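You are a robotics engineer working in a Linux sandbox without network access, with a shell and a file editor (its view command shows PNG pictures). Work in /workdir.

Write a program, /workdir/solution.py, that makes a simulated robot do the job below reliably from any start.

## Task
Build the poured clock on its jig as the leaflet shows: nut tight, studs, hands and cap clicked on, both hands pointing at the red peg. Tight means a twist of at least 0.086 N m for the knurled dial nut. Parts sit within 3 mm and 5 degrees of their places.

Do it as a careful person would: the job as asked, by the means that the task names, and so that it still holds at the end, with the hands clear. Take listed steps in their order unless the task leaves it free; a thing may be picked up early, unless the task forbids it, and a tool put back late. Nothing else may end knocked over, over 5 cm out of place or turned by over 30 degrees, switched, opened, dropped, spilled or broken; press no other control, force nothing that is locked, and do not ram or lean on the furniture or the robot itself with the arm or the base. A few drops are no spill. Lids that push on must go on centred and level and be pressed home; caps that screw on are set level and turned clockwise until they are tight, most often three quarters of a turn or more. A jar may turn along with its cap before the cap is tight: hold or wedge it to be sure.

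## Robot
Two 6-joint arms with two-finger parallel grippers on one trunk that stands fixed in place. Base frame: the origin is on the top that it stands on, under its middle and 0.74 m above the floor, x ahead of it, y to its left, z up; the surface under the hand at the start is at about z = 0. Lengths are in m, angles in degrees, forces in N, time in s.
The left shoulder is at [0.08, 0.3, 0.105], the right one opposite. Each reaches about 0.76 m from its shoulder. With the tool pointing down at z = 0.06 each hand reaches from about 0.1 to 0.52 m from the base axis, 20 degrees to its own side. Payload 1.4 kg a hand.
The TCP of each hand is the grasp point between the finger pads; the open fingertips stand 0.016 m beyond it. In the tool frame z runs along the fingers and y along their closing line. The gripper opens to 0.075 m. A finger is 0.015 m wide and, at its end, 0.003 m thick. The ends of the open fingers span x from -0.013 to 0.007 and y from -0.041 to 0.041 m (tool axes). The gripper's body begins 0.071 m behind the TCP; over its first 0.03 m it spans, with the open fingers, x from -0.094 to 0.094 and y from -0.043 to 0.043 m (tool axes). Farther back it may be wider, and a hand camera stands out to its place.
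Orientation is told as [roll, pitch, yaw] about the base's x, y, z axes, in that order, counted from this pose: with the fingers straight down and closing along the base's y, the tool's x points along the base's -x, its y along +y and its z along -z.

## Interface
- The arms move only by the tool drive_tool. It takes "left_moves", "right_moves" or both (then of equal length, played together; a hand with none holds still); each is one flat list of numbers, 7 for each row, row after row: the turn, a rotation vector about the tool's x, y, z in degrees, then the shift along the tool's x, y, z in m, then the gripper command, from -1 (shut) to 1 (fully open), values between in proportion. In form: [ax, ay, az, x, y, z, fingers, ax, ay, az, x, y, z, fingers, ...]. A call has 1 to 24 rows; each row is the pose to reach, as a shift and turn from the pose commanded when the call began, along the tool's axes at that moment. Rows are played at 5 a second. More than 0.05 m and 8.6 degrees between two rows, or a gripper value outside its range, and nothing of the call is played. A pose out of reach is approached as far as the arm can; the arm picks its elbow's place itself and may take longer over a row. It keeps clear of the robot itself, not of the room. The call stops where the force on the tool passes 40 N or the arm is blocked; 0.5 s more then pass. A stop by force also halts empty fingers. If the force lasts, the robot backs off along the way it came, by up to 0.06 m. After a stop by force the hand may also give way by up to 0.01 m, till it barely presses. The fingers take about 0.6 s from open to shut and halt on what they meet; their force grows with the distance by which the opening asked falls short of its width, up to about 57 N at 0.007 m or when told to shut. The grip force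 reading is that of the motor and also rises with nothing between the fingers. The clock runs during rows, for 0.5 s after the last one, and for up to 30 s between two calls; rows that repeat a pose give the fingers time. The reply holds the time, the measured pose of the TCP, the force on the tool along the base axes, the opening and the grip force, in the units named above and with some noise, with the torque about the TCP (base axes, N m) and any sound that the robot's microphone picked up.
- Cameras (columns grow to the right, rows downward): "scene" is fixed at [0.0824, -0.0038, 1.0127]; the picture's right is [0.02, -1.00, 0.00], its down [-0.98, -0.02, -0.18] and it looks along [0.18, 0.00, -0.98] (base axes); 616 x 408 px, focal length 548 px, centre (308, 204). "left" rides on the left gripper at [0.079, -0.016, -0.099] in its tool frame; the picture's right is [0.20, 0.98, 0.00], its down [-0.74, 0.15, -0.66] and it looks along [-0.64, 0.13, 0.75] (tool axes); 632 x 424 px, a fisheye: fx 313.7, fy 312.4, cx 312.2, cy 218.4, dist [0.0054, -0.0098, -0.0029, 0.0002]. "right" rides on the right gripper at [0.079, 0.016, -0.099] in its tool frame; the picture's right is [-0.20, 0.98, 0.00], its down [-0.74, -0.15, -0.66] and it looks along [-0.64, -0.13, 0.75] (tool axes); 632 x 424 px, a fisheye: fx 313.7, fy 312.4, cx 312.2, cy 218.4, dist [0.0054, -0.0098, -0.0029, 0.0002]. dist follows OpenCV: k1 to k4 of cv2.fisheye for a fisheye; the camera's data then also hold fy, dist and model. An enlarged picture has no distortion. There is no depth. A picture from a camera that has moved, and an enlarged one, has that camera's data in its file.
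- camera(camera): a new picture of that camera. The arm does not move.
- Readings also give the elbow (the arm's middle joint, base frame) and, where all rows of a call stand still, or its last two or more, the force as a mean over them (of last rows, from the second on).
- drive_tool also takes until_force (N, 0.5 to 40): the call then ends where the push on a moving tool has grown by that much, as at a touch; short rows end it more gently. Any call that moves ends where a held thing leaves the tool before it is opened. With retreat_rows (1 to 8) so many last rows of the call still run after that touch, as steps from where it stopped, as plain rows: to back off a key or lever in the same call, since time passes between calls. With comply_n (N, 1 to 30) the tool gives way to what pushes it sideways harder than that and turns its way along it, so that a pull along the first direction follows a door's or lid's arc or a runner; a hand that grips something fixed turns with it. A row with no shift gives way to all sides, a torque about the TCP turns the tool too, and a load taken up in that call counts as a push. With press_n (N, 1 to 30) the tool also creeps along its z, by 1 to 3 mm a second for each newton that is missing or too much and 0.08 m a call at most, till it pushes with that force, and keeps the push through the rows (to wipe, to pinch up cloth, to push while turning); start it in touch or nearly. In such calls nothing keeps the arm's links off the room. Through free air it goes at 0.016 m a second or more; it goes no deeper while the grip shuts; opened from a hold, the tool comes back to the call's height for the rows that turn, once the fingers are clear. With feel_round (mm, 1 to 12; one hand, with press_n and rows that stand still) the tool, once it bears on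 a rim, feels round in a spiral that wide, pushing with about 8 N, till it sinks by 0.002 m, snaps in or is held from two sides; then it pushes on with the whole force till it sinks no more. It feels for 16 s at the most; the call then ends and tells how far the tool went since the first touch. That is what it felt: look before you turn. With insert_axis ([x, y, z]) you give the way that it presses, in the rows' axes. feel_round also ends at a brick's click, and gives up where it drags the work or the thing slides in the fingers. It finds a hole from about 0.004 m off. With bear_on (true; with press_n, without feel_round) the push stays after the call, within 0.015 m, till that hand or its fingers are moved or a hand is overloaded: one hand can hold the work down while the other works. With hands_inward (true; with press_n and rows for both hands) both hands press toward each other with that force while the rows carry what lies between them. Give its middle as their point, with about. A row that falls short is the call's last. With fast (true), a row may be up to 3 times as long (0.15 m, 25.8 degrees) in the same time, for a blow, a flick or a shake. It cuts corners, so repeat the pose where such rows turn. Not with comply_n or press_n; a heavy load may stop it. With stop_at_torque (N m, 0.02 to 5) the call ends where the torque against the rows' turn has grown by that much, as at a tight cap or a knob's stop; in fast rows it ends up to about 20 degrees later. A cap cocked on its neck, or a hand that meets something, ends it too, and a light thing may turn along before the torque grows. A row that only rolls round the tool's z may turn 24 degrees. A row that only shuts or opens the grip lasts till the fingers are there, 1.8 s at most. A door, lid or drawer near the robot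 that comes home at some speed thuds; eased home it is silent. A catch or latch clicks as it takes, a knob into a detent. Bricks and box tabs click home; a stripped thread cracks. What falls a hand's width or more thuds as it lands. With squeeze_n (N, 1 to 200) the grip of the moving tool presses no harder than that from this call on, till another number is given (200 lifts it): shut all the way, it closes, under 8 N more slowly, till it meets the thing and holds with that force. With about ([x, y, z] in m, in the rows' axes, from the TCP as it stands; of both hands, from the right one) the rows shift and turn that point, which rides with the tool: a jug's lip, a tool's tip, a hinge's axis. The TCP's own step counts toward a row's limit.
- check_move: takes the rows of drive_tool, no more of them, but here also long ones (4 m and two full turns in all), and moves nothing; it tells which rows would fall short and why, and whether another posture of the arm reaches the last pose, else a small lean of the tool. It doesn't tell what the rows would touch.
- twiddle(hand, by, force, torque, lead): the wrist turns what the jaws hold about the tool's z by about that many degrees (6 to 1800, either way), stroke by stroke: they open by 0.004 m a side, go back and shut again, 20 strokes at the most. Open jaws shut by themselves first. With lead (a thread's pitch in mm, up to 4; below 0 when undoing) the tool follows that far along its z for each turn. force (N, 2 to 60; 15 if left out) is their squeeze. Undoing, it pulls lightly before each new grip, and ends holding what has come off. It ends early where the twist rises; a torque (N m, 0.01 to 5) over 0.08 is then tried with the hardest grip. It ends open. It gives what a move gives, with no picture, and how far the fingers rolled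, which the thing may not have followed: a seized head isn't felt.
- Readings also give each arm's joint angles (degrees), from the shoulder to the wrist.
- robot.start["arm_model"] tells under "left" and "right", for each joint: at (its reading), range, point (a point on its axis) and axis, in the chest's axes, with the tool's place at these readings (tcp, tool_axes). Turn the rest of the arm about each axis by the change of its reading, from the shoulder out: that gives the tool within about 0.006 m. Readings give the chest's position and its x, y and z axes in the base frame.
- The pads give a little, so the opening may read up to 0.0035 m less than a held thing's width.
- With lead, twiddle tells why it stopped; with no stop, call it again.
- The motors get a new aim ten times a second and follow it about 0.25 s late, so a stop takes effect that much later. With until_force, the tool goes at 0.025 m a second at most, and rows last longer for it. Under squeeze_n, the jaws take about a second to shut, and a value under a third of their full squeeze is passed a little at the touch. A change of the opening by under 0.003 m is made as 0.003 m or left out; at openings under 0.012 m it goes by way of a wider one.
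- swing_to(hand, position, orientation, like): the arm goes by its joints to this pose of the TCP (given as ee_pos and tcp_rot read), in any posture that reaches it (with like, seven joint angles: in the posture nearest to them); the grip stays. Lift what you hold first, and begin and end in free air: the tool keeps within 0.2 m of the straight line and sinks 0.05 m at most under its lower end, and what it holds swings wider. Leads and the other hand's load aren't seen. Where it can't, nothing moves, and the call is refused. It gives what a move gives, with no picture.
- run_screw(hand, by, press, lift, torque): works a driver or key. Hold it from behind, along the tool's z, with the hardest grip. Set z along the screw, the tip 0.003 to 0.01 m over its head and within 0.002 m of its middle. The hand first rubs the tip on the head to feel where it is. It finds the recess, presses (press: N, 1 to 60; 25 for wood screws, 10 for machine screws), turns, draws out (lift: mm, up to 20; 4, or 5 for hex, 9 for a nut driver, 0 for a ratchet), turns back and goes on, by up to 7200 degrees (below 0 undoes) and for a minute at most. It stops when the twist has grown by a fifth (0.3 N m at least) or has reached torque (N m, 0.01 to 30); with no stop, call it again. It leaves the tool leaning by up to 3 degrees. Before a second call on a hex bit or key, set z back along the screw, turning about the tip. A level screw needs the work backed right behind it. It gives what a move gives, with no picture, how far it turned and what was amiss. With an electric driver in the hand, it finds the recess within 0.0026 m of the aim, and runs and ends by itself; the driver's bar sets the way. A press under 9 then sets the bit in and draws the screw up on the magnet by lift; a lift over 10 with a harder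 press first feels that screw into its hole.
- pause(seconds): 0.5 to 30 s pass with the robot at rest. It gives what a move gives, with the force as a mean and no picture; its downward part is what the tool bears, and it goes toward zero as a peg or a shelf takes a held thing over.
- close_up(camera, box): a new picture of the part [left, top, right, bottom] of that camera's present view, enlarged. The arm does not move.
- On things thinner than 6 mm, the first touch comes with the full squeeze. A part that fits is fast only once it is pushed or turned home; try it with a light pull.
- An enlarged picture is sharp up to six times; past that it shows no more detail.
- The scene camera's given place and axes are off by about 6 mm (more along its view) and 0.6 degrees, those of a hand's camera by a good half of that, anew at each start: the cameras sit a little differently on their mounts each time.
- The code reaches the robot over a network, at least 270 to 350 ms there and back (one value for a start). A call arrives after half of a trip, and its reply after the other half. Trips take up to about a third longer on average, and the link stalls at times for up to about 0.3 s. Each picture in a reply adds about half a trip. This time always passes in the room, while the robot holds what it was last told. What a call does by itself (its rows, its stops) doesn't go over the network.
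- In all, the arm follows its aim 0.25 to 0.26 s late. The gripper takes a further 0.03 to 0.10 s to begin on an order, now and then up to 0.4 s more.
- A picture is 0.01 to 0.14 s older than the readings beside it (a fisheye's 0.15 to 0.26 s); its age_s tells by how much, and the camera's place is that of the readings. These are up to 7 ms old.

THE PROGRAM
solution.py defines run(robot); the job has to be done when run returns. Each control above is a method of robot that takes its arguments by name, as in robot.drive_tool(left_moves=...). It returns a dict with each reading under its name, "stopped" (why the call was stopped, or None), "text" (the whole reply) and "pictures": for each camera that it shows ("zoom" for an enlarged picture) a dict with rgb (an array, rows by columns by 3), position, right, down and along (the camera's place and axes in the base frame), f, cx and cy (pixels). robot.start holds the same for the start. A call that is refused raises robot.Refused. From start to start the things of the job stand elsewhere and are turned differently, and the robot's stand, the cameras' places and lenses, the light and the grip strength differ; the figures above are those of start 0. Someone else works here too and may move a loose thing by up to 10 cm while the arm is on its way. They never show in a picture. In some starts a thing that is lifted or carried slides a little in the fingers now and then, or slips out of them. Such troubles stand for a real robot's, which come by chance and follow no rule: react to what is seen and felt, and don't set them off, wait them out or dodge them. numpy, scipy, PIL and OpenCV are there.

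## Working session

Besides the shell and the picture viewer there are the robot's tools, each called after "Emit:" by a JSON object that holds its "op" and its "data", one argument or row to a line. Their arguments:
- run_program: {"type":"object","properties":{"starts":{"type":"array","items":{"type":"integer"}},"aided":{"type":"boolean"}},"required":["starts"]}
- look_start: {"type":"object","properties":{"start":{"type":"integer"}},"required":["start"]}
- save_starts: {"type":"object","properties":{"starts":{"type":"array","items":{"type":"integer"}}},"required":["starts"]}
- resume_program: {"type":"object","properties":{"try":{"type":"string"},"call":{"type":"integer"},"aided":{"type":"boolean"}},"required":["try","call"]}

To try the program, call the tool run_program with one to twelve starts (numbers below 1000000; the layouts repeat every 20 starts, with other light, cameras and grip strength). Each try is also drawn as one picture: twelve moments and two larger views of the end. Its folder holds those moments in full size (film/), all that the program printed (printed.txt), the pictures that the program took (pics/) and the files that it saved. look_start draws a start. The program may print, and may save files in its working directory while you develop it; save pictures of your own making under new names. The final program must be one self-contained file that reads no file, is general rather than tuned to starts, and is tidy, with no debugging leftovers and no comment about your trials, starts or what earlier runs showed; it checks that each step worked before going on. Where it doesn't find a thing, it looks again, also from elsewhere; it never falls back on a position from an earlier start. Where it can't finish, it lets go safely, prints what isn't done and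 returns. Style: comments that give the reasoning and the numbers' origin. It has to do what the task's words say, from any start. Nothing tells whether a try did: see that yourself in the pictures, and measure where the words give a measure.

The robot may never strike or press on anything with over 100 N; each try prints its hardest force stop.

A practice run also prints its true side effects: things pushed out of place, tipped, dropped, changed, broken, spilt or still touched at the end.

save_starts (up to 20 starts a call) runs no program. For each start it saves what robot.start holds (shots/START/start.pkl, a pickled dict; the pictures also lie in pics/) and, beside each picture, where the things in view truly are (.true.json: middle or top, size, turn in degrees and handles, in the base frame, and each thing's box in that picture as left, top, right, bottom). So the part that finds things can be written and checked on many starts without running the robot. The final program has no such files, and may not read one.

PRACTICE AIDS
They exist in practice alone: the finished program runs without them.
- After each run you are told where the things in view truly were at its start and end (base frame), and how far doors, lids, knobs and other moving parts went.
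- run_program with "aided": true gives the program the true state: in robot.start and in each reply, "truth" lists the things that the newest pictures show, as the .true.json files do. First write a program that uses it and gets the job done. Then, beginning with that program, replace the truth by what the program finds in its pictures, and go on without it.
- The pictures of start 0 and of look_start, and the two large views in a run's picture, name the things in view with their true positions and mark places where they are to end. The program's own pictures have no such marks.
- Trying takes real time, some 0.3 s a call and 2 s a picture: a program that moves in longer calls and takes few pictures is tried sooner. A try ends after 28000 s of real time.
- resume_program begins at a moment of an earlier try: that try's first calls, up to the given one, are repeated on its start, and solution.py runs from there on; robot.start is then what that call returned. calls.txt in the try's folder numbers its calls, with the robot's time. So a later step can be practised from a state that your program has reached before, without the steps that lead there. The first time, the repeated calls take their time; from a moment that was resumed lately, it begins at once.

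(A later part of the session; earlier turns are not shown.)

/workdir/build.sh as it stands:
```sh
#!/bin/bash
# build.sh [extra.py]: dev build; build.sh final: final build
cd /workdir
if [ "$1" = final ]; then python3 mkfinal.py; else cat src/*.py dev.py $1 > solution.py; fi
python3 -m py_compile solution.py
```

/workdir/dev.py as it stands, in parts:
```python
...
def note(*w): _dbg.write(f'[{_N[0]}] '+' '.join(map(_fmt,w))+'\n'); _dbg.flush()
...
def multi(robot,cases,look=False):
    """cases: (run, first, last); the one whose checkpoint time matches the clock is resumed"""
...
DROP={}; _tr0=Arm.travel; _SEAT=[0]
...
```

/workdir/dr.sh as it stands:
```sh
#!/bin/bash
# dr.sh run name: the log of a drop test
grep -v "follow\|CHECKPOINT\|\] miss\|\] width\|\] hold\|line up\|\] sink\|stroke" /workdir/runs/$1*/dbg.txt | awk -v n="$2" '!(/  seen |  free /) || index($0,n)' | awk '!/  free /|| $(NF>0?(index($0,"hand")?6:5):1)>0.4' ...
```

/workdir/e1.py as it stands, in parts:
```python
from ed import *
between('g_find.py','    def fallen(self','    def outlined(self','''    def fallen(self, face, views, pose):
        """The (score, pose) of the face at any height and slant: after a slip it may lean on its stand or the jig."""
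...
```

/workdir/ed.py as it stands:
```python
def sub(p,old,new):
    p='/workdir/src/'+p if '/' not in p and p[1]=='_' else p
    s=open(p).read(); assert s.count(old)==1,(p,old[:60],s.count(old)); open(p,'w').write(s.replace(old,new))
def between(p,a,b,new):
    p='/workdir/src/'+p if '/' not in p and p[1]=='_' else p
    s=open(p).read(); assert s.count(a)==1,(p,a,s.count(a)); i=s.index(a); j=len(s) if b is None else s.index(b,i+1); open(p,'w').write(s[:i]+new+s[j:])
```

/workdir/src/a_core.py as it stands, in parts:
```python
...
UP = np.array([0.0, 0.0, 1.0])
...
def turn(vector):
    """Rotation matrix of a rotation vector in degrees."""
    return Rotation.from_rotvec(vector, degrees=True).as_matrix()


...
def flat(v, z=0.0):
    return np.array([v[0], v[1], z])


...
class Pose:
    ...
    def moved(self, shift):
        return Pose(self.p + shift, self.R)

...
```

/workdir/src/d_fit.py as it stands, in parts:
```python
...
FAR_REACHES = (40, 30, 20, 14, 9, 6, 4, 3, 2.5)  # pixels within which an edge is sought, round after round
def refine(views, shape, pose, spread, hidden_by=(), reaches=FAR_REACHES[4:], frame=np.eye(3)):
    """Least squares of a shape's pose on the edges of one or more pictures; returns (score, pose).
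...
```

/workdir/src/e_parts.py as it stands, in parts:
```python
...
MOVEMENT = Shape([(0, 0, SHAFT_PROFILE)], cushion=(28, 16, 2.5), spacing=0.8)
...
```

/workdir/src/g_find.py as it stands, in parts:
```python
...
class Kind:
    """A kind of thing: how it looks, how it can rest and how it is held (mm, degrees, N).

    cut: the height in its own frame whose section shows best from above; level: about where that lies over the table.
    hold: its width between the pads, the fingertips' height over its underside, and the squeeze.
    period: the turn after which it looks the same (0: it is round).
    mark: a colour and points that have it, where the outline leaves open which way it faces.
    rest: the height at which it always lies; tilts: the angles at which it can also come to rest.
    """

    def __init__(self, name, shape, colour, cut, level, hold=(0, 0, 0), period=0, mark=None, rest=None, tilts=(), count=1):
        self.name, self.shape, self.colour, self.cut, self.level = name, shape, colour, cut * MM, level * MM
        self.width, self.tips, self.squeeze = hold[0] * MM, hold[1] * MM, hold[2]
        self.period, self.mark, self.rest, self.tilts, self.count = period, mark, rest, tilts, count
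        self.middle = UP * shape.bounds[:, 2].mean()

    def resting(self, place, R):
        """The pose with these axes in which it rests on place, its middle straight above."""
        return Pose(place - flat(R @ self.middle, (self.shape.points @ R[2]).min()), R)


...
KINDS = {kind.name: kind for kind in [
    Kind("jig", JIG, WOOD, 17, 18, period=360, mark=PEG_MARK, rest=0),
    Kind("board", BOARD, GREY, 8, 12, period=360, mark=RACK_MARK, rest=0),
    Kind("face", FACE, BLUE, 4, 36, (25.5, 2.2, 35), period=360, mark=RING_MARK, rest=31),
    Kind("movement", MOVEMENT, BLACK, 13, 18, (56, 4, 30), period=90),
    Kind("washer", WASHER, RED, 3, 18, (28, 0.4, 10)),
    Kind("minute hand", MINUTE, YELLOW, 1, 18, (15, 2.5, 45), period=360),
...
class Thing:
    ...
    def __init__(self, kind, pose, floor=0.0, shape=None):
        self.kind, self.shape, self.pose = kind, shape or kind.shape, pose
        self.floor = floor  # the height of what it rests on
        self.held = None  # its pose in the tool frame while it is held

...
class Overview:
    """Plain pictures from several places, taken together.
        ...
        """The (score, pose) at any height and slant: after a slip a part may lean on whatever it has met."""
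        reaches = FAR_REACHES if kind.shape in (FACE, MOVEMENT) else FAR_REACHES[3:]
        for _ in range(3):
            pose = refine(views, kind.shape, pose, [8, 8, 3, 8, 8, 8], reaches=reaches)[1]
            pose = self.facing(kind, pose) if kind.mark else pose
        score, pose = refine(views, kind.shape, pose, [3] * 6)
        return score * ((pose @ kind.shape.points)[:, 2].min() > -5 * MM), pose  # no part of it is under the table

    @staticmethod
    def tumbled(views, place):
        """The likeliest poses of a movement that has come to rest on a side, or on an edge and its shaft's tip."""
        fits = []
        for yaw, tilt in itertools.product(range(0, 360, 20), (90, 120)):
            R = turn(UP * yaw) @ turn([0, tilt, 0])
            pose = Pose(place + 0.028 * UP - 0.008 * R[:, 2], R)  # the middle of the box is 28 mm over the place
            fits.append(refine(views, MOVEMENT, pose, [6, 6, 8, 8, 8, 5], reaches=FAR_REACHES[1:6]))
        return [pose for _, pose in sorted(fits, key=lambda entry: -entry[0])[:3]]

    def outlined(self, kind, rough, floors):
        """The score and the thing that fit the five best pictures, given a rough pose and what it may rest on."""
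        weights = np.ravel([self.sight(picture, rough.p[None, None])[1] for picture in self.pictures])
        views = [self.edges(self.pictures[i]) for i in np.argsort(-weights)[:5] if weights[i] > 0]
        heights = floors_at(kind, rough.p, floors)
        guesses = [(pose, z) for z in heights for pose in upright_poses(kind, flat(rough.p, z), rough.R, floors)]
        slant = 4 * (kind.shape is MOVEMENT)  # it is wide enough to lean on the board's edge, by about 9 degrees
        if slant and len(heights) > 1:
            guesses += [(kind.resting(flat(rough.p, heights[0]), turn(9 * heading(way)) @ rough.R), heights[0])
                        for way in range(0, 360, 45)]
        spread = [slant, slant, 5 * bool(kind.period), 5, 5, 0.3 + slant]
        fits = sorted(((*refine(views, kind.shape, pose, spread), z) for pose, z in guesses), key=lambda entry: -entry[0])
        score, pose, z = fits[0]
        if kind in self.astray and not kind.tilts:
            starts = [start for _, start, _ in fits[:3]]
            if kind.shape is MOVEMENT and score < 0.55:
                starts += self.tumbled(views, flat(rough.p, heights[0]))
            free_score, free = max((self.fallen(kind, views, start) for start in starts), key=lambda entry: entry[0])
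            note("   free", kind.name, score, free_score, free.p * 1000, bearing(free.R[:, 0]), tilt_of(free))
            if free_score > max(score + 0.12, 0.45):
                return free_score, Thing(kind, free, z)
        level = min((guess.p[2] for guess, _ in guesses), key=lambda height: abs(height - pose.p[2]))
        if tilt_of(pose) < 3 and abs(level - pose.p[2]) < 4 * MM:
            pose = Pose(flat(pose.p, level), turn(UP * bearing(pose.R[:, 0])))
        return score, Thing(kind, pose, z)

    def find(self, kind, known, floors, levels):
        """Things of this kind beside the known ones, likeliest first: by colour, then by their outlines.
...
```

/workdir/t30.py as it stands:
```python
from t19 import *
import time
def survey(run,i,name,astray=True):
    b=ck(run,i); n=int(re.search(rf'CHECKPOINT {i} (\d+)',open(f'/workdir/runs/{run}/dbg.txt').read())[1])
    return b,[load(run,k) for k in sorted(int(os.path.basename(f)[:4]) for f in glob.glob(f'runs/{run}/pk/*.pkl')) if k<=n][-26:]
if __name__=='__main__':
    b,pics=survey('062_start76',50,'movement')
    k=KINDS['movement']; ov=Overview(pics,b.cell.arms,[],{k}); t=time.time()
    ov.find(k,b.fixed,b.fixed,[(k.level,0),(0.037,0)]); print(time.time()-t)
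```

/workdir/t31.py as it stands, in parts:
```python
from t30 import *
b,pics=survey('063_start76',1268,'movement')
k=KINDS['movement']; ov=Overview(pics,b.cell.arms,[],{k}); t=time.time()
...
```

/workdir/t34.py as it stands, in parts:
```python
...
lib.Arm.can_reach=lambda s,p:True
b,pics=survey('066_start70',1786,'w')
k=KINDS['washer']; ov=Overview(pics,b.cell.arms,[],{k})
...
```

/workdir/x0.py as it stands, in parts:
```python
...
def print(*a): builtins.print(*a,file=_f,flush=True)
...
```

View /workdir/v/a.png

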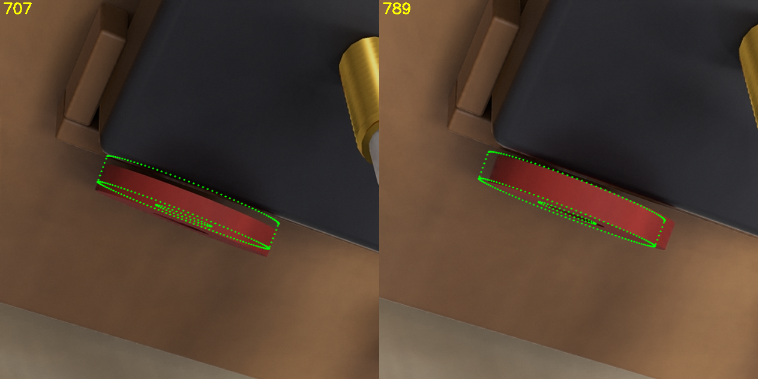

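```bash
cd /workdir && cat > x.py <<'E'
def run(robot):
    DROP.update({'washer':[(33,-5,1),(-4,-34,1),(6,0,1)],'nut':[(0,0,1),(5,0,1),(0,-30,1),(0,-8,0)]})
    try: multi(robot,[('045_start70',1,4)])
    except Trouble as t: note('TROUBLE',t)
E
./build.sh x.py
```

```text
(no output)
```

Emit:
{"op": "resume_program", "data": {
  "try": "045_start70",
  "call": 184,
  "aided": true
}}

```text
start 70: the program ran to its end; ended at 1866 s after 462 calls; force stops 0; side effects: none; picture: runs/068_start70/film.png
truly, at the start (base frame, m): clock jig middle [0.289, 0.0, 0.023], turned -171.0 degrees; clock movement middle [0.342, -0.167, 0.036], turned -76.0 degrees; rubber washer middle [0.306, -0.264, 0.018], turned -94.0 degrees; poured clock face middle [0.314, 0.256, 0.034], turned -107.0 degrees; knurled dial nut middle [0.26, -0.346, 0.013], turned -130.0 degrees; hour stud middle [0.253, -0.165, 0.02], turned -94.0 degrees; hour stud middle [0.175, -0.192, 0.007], turned 97.0 degrees; hour stud middle [0.247, -0.249, 0.02], turned -94.0 degrees; hour stud middle [0.244, -0.291, 0.02], turned -94.0 degrees; short hour hand middle [0.391, -0.27, 0.02], turned -94.0 degrees; long minute hand middle [0.373, -0.324, 0.02], turned -94.0 degrees; centre cap middle [0.333, -0.392, 0.014], turned 82.0 degrees; clock face board middle [0.314, 0.256, 0.016], turned -107.0 degrees; clock parts board middle [0.326, -0.265, 0.011], turned -94.0 degrees; purple t-shirt middle [0.568, 0.397, 0.035], its own corners (two of the hem, then the upper outer ends) [[0.649, 0.392, 0.002], [0.573, 0.374, 0.001], [0.552, 0.495, 0.001], [0.629, 0.324, 0.003]], the middle of its top edge [0.476, 0.45, 0.002], 17% lying open; pair of blue shorts middle [0.583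, -0.434, 0.034], its own corners (two of the hem, then the upper outer ends) [[0.629, -0.444, 0.001], [0.62, -0.315, 0.001], [0.516, -0.316, 0.006], [0.49, -0.464, 0.002]], the middle of its top edge [0.563, -0.358, 0.001], 18% lying open
truly, at the end (base frame, m): clock jig middle [0.289, 0.0, 0.023], turned -171.0 degrees; clock movement middle [0.288, 0.001, 0.045], turned -81.0 degrees; rubber washer middle [0.298, -0.035, 0.032], turned 165.0 degrees; poured clock face middle [0.314, 0.256, 0.034], turned -107.0 degrees; knurled dial nut middle [0.26, -0.346, 0.013], turned -130.0 degrees; hour stud middle [0.253, -0.165, 0.02], turned -94.0 degrees; hour stud middle [0.175, -0.192, 0.007], turned 97.0 degrees; hour stud middle [0.247, -0.249, 0.02], turned -94.0 degrees; hour stud middle [0.244, -0.291, 0.02], turned -94.0 degrees; short hour hand middle [0.391, -0.27, 0.02], turned -94.0 degrees; long minute hand middle [0.373, -0.324, 0.02], turned -94.0 degrees; centre cap middle [0.333, -0.392, 0.014], turned 82.0 degrees; clock parts board middle [0.326, -0.265, 0.011], turned -94.0 degrees; clock face board middle [0.314, 0.256, 0.016], turned -107.0 degrees; purple t-shirt middle [0.568, 0.397, 0.035], its own corners (two of the hem, then the upper outer ends) [[0.649, 0.392, 0.002], [0.573, 0.374, 0.001], [0.552, 0.495, 0.001], [0.629, 0.324, 0.003]], the middle of its top edge [0.476, 0.45, 0.002], 17% lying open; pair of blue shorts middle [0.583, -0.434, 0.034], its own corners (two of the hem, then the upper outer ends) [[0.629, -0.444, 0.001], [0.62, -0.315, 0.001], [0.516, -0.316, 0.006], [0.49, -0.464, 0.002]], the middle of its top edge [0.563, -0.358, 0.001], 18% lying open
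```

```bash
cd /workdir && W=100 ./dr.sh 068 XX | grep -v "  free\|\] plan.*[0-9])$\|LOST dropped\|face flat\|laid" | awk '!/\] spot/ || $4<0.5'
```

```text
[184] ===== washer 1
[204] spot washer 0.48 [ 307.7 -264.1   16. ] 0.00 [ 1.4 -0.7  0. ]
[209] DROPPED washer 33 -5 1
[289] TRUTH rubber washer [0.344, -0.001, 0.02] -100.00 tilt 180
[292] at seat washer 0.11 [-1.3  0.2 10.1] 2.89
[312] spot washer 0.19 [346.2  -3.1  18. ] 0.00 [ 2.1 -1.4  0. ]
[317] DROPPED washer -4 -34 1
[396] TRUTH rubber washer [0.298, -0.035, 0.032] 165.00 tilt 83
[399] at seat washer 0.13 [0.6 1.2 8.2] 2.10
[402] spot washer 0.15 [300.1 -32.2  18. ] 0.00 [ 3.  -0.5  0. ]
[481] TRUTH rubber washer [0.298, -0.035, 0.032] 165.00 tilt 83
[485] spot washer 0.09 [299.3 -31.3  18. ] 0.00 [3.2 1.6 0. ]
[564] TRUTH rubber washer [0.298, -0.035, 0.032] 165.00 tilt 83
[567] spot washer 0.28 [296.7 -28.8  30.3] 55.62 [-1.5  7.3  0.5]
[646] TRUTH rubber washer [0.298, -0.035, 0.032] 165.00 tilt 83
[646] FAILED  line 1676, in locate
    raise Trouble(f"the {name} is nowhere to be seen")
<run_path>.Trouble: the washer is nowhere to be seen

[646] TROUBLE the washer is nowhere to be seen
```

```bash
cd /workdir && python3 - <<'E'
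from ed import *
between('g_find.py','''    @staticmethod
    def tumbled(''','''    def outlined(self''','''    @staticmethod
    def tumbled(kind, views, place):
        """The likeliest steep poses of a part that only gets into them by a fall."""
        fits, reaches = [], FAR_REACHES[1:6] if kind.shape is MOVEMENT else FAR_REACHES[3:7]
        for yaw, tilt in itertools.product(range(0, 360, 20), kind.falls):
            pose = kind.resting(place, turn(UP * yaw) @ turn([0, tilt, 0]))
            pose = pose.moved(flat(place - pose @ (UP * kind.cut)))
            fits.append(refine(views, kind.shape, pose, [6, 6, 8, 8, 8, 5], reaches=reaches))
        return [pose for _, pose in sorted(fits, key=lambda entry: -entry[0])[:3]]

''')
sub('g_find.py','''            if kind.shape is MOVEMENT and score < 0.55:
                starts += self.tumbled(views, flat(rough.p, heights[0]))
''','''            if score < 0.55:
                starts += self.tumbled(kind, views, flat(rough.p, heights[0]))
''')
sub('g_find.py','''    rest: the height at which it always lies; tilts: the angles at which it can also come to rest.
''','''    rest: the height at which it always lies; tilts: the angles at which it can also come to rest;
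    falls: those at which a fall can leave it, such as the movement's on an edge and its shaft's tip.
''')
sub('g_find.py','''    def __init__(self, name, shape, colour, cut, level, hold=(0, 0, 0), period=0, mark=None, rest=None, tilts=(), count=1):
''','''    def __init__(self, name, shape, colour, cut, level, hold=(0, 0, 0), period=0, mark=None, rest=None,
                 tilts=(), falls=(), count=1):
''')
sub('g_find.py','''        self.period, self.mark, self.rest, self.tilts, self.count = period, mark, rest, tilts, count
''','''        self.period, self.mark, self.rest, self.tilts, self.falls, self.count = period, mark, rest, tilts, falls, count
''')
sub('g_find.py','''(56, 4, 30), period=90),''','''(56, 4, 30), period=90, falls=[90, 120]),''')
sub('g_find.py','''(28, 0.4, 10)),''','''(28, 0.4, 10), falls=[50, 80]),''')
E
cat > t33.py <<'E'
from t30 import *
import lib
lib.note=lambda *w: print(*[f'{x:.2f}' if isinstance(x,float) else x for x in w]) if 'seen' in w[0] and w[2]>0.5 else None
for r,i,name in (('068_start70',1396,'washer'),('068_start70',1481,'washer'),('068_start70',1564,'washer'),('066_start70',1701,'washer'),('063_start76',1268,'movement'),('065_start76',2138,'movement')):
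    b,pics=survey(r,i,name); t=time.time()
    k=KINDS[name]; ov=Overview(pics,b.cell.arms,[],{k})
    th=ov.find(k,b.fixed,b.fixed,[(k.level,0),(0.037,0)]+[(0.006,0.45)]*(name=='washer')); print(r,i,round(time.time()-t))
E
python3 t33.py
```

```text
  seen washer 0.90 [297.73 -37.66  32.83] 116.69 83.55
068_start70 1396 20
  seen washer 0.88 [297.86 -37.48  32.73] 117.69 83.12
068_start70 1481 20
  seen washer 0.92 [298.59 -37.58  31.04] 94.75 83.95
068_start70 1564 19
  seen washer 0.90 [322.88  -6.06  28.03] 15.58 53.38
066_start70 1701 19
  seen movement 1.12 [356.33 -46.79  31.46] 103.94 114.10
063_start76 1268 70
  seen movement 1.16 [291.86  57.3   49.07] -76.78 125.49
065_start76 2138 73
```

```bash
cd /workdir && ls && cat x.py && cat build.sh && cat dr.sh && wc -l src/*.py && ls tries 2>/dev/null | tail -5
```

```text
__pycache__
an1.py
ba.pkl
ba.py
ba2.pkl
ba2.py
ba3.py
build.sh
dev.py
dims.py
dr.sh
e1.py
e10.py
e11.py
e12.py
e13.py
e14.py
e3.py
e30.py
e31.py
e32.py
e4.py
e5.py
e6.py
e7.py
e8.py
e9.py
ecommon.py
ed.py
err6.pkl
full.py
lg.py
lg.sh
lib.py
mkfinal.py
mont.py
o1.txt
o2.txt
p1.py
p2.py
p3.py
p4.py
p5.py
p6.py
p7.py
pics
runs
selfc.pkl
sh.py
sh2.py
shots
sm.py
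solution.py
src
src_bak_045
src_bak_056
st_cap0.pkl
st_face.pkl
st_nut0.pkl
st_nut1.pkl
st_stud2.pkl
st_washer.pkl
start0
sv
t1.py
t10.py
t11.py
t12.py
t13.py
t14.py
t15.py
t16.py
t17.py
t18.py
t19.py
t2.py
t20.py
t21.py
t22.py
t23.py
t24.py
t25.py
t26.py
t27.py
t3.py
t30.py
t31.py
t32.py
t33.py
t34.py
t35.py
t36.py
t37.py
t38.py
t39.py
t4.py
t41.py
t42.py
t43.py
t44.py
t45.py
t46.py
t47.py
t48.py
t49.py
t5.py
t6.py
t7.py
t8.py
t9.py
tr.py
v
x.py
x0.py
x1.py
def run(robot):
    DROP.update({'washer':[(33,-5,1),(-4,-34,1),(6,0,1)],'nut':[(0,0,1),(5,0,1),(0,-30,1),(0,-8,0)]})
    try: multi(robot,[('045_start70',1,4)])
    except Trouble as t: note('TROUBLE',t)
#!/bin/bash
# build.sh [extra.py]: dev build; build.sh final: final build
cd /workdir
if [ "$1" = final ]; then python3 mkfinal.py; else cat src/*.py dev.py $1 > solution.py; fi
python3 -m py_compile solution.py
#!/bin/bash
# dr.sh run name: the log of a drop test
grep -v "follow\|CHECKPOINT\|\] miss\|\] width\|\] hold\|line up\|\] sink\|stroke" /workdir/runs/$1*/dbg.txt | awk -v n="$2" '!(/  seen |  free /) || index($0,n)' | awk '!/  free /|| $(NF>0?(index($0,"hand")?6:5):1)>0.4' | cut -c1-${W:-150}
   236 src/a_core.py
   159 src/b_calib.py
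   259 src/c_arm.py
   268 src/d_fit.py
    56 src/e_parts.py
    56 src/f_survey.py
   305 src/g_find.py
   545 src/h_bench.py
   377 src/i_steps.py
  2261 total
```

```bash
cd /workdir && cat dev.py
```

```text
# development hooks, appended after the sources
import pickle as _pk, time as _time, os as _os, re as _re
np.set_printoptions(precision=1,suppress=True,linewidth=200)
_dbg=open('dbg.txt','a'); _N=[0]; _CELL=[None]; _P=[0]
def _fmt(w):
    return f'{w:.2f}' if isinstance(w,float) else str(w)
def note(*w): _dbg.write(f'[{_N[0]}] '+' '.join(map(_fmt,w))+'\n'); _dbg.flush()
_call=Cell.call
_log=open('calls.log','a')
def _logged(self,name,**k):
    _CELL[0]=self; t=_time.time(); r=_call(self,name,**k); _N[0]+=1
    if 'truth' in r and r['truth']: self.truth=r['truth']
    o={a:b for a,b in k.items() if not a.endswith('_moves')}
    hs=[h for h in HANDS if h+'_moves' in k or k.get('hand')==h]
    s=f"{_N[0]} {name} {o} "
    for h in hs:
        a=self.arms[h]; m=k.get(h+'_moves')
        s+=f"{h[0]} rows={len(m)//7 if m else 0} last={np.array(m[-7:])*[1,1,1,1e3,1e3,1e3,1] if m else ''} -> p={a.pose.p*1000} z={a.pose.R[:,2]*57.3} F={a.reading('wrist_force')} T={a.reading('ft_torque')} w={a.width*1000:.1f} gf={a.reading('finger_force')} "
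    extra=[l for l in r['text'].split('\n') if not _re.match(r'(left|right|chest|clock)[_ :]|taken|[\d.]+ times',l)]
    _log.write(s+f"t={r.get('clock')} wall={_time.time()-t:.1f} stopped={r['stopped']} {extra if extra else ''}\n"); _log.flush()
    return r
Cell.call=_logged
_placed0=Arm._placed
def _placed1(self,data):
    p=_placed0(self,data); p.n=_N[0]; p.width=self.width
    _os.makedirs('pk',exist_ok=True); _pk.dump(dict(data=data,pose=(p.pose.p,p.pose.R),tool=(p.tool.p,p.tool.R),hand=p.hand,q=p.q,width=p.width,truth=getattr(self.cell,'truth',None)),open(f'pk/{_N[0]:04d}.pkl','wb'))
    return p
Arm._placed=_placed1
def _ov(e,shape,P,hidden_by):
    p=e.picture
    if hasattr(p,'n'):
        p.ov=getattr(p,'ov',[])+[e.outline(shape,P,hidden_by)[1]]; _pk.dump(p.ov[-4:],open(f'pk/{p.n:04d}.ov','wb'))
_fit0=fit
def fit(e,shape,poses,reach,spread,hidden_by=()):
    sc,P=_fit0(e,shape,poses,reach,spread,hidden_by); _ov(e,shape,P,hidden_by); return sc,P
_ch0=Bench.check_hold
def _ch(self,arm,edges=None,hidden_by=()):
    edges=edges or self.look(arm,[arm.load],4*MM); _ch0(self,arm,edges,hidden_by); _ov(edges,arm.load.shape,arm.load.pose,hidden_by)
Bench.check_hold=_ch
import io as _io, types as _ty, traceback as _tb
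class _Pk(_pk.Pickler):
    def persistent_id(self,o):
        if isinstance(o,(Shape,Kind)):
            for k,v in globals().items():
                if v is o and k.isupper(): return ('g',k)
            if isinstance(o,Kind): return ('k',o.name)
        if isinstance(o,type) and globals().get(o.__name__) is o: return ('g',o.__name__)
        if o is _CELL[0].robot: return ('r',)
def checkpoint(bench,i):
    _Pk(open(f'ck{i}.pkl','wb')).dump((bench,_N[0])); note('CHECKPOINT',i,_N[0])
def from_checkpoint(robot,path):
    class U(_pk.Unpickler):
        def persistent_load(self,p): return globals()[p[1]] if p[0]=='g' else KINDS[p[1]] if p[0]=='k' else robot
    bench,_N[0]=U(open(path,'rb')).load(); bench.cell.readings=robot.start; _CELL[0]=bench.cell; return bench
STAGES=[s for step in STEPS for s in step[1:]]; _I=[0]
_att0=attempt
def attempt(bench,stage):
    if not stage.__name__.startswith(('check','read')): checkpoint(bench,_I[0]); note('=====',stage.__name__.replace('mount_',''),_I[0])
    _I[0]+=1
    try: _att0(bench,stage)
    except Exception: note('FAILED',_tb.format_exc()[-130:]); raise
def dev_run(robot,ck=None,first=0,last=99):
    bench=from_checkpoint(robot,f'/workdir/runs/{ck}/ck{first}.pkl'); _I[0]=first
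    for s in STAGES[first:last]: attempt(bench,s)
    stand_clear(bench.cell); note('ALL DONE')
_run0=run
def run(robot):
    _run0(robot); note('ALL DONE' if _I[0]==len(STAGES) else 'END')
def _ps(P):
    lean=np.degrees(np.arctan2(P.R[:,2]@np.cross(P.R[:,1],UP),-P.R[2,2]))
    return f'({P.p[0]*1000:.0f},{P.p[1]*1000:.0f},{P.p[2]*1000:.0f} y{bearing(np.cross(P.R[:,1],UP)):.0f} l{lean:.0f})'
Pose.__str__=_ps
def multi(robot,cases,look=False):
    """cases: (run, first, last); the one whose checkpoint time matches the clock is resumed"""
    for name,first,last in cases:
        d=f'/workdir/runs/{name}'; n=int(_re.search(rf'CHECKPOINT {first} (\d+)',open(d+'/dbg.txt').read())[1])
        t=[float(l.split()[1]) for l in open(d+'/calls.txt') if l.split()[0]==str(n)][0]
        if abs(t-robot.start['clock'])<2: break
    b=from_checkpoint(robot,f'{d}/ck{first}.pkl'); _I[0]=first
    b.__dict__.setdefault('stand',None); b.__dict__.setdefault('astray',set()); b.cell.roofs=b.mounted('face')
    if look: b.look_round()
    for s in STAGES[first:last]: attempt(b,s)
    stand_clear(b.cell); note('ALL DONE')
DROP={}; _tr0=Arm.travel; _SEAT=[0]
import sys as _sys
def _tr(self,target,opening=None,shake=0.0):
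    """DROP[name]: (dx,dy,low) mm from the seat; low: dropped at the first look's height and at rest"""
    name=self.load and self.load.kind.name
    if DROP.get(name) and _sys._getframe(1).f_code.co_name=='mount':
        dx,dy,low=DROP[name].pop(0); t=target.moved(np.array([dx,dy,0])*MM); way=unit(flat(t.p-self.pose.p)+[0,1e-3,0])
        if low: _tr0(self,t,None,0.3); w=self.width; self.load=None; self.set_fingers(w+0.008,4)
        else:
            t=self.raised(t); _tr0(self,t.moved(-way*0.035)); self.load=None; self.go(t.moved(way*0.02),stride=0.012,opening=self.width+0.008)
        note('DROPPED',name,dx,dy,low); _WHO[0]=name; raise Lost('dropped')
    return _tr0(self,target,opening,shake)
Arm.travel=_tr
_WHO=[None]; _so0=Bench.sort_out
def _so(self,pics):
    if _WHO[0]:
        t=self.cell.call('camera',camera='scene').get('truth') or []
        for x in t:
            if _WHO[0].split()[0] in str(x.get('name','')).replace('hour stud','stud').replace('face board',''): note('TRUTH',x['name'],x['centre'],x['yaw'],'tilt',x['tilt'])
        checkpoint(self,1000+_N[0])
    _so0(self,pics)
Bench.sort_out=_so
def _load(r,n):
    d=_pk.load(open(f'/workdir/runs/{r}/pk/{n:04d}.pkl','rb')); p=Picture(d['data']); p.pose=Pose(*d['pose']); p.tool=Pose(*d['tool'])
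    p.hand=d['hand']; p.q=d['q']; p.opening=d['width']; return p
def after_survey(robot,run,n,first,last):
    """resume at the checkpoint made just before sort_out at call n"""
    b=from_checkpoint(robot,f'/workdir/runs/{run}/ck{1000+n}.pkl'); _I[0]=first
    b.sort_out([_load(run,k) for k in range(n) if _os.path.exists(f'/workdir/runs/{run}/pk/{k:04d}.pkl')][-26:])
    try:
        for s in STAGES[first:last]: attempt(b,s)
    except Trouble as t: note('TROUBLE',t)
```

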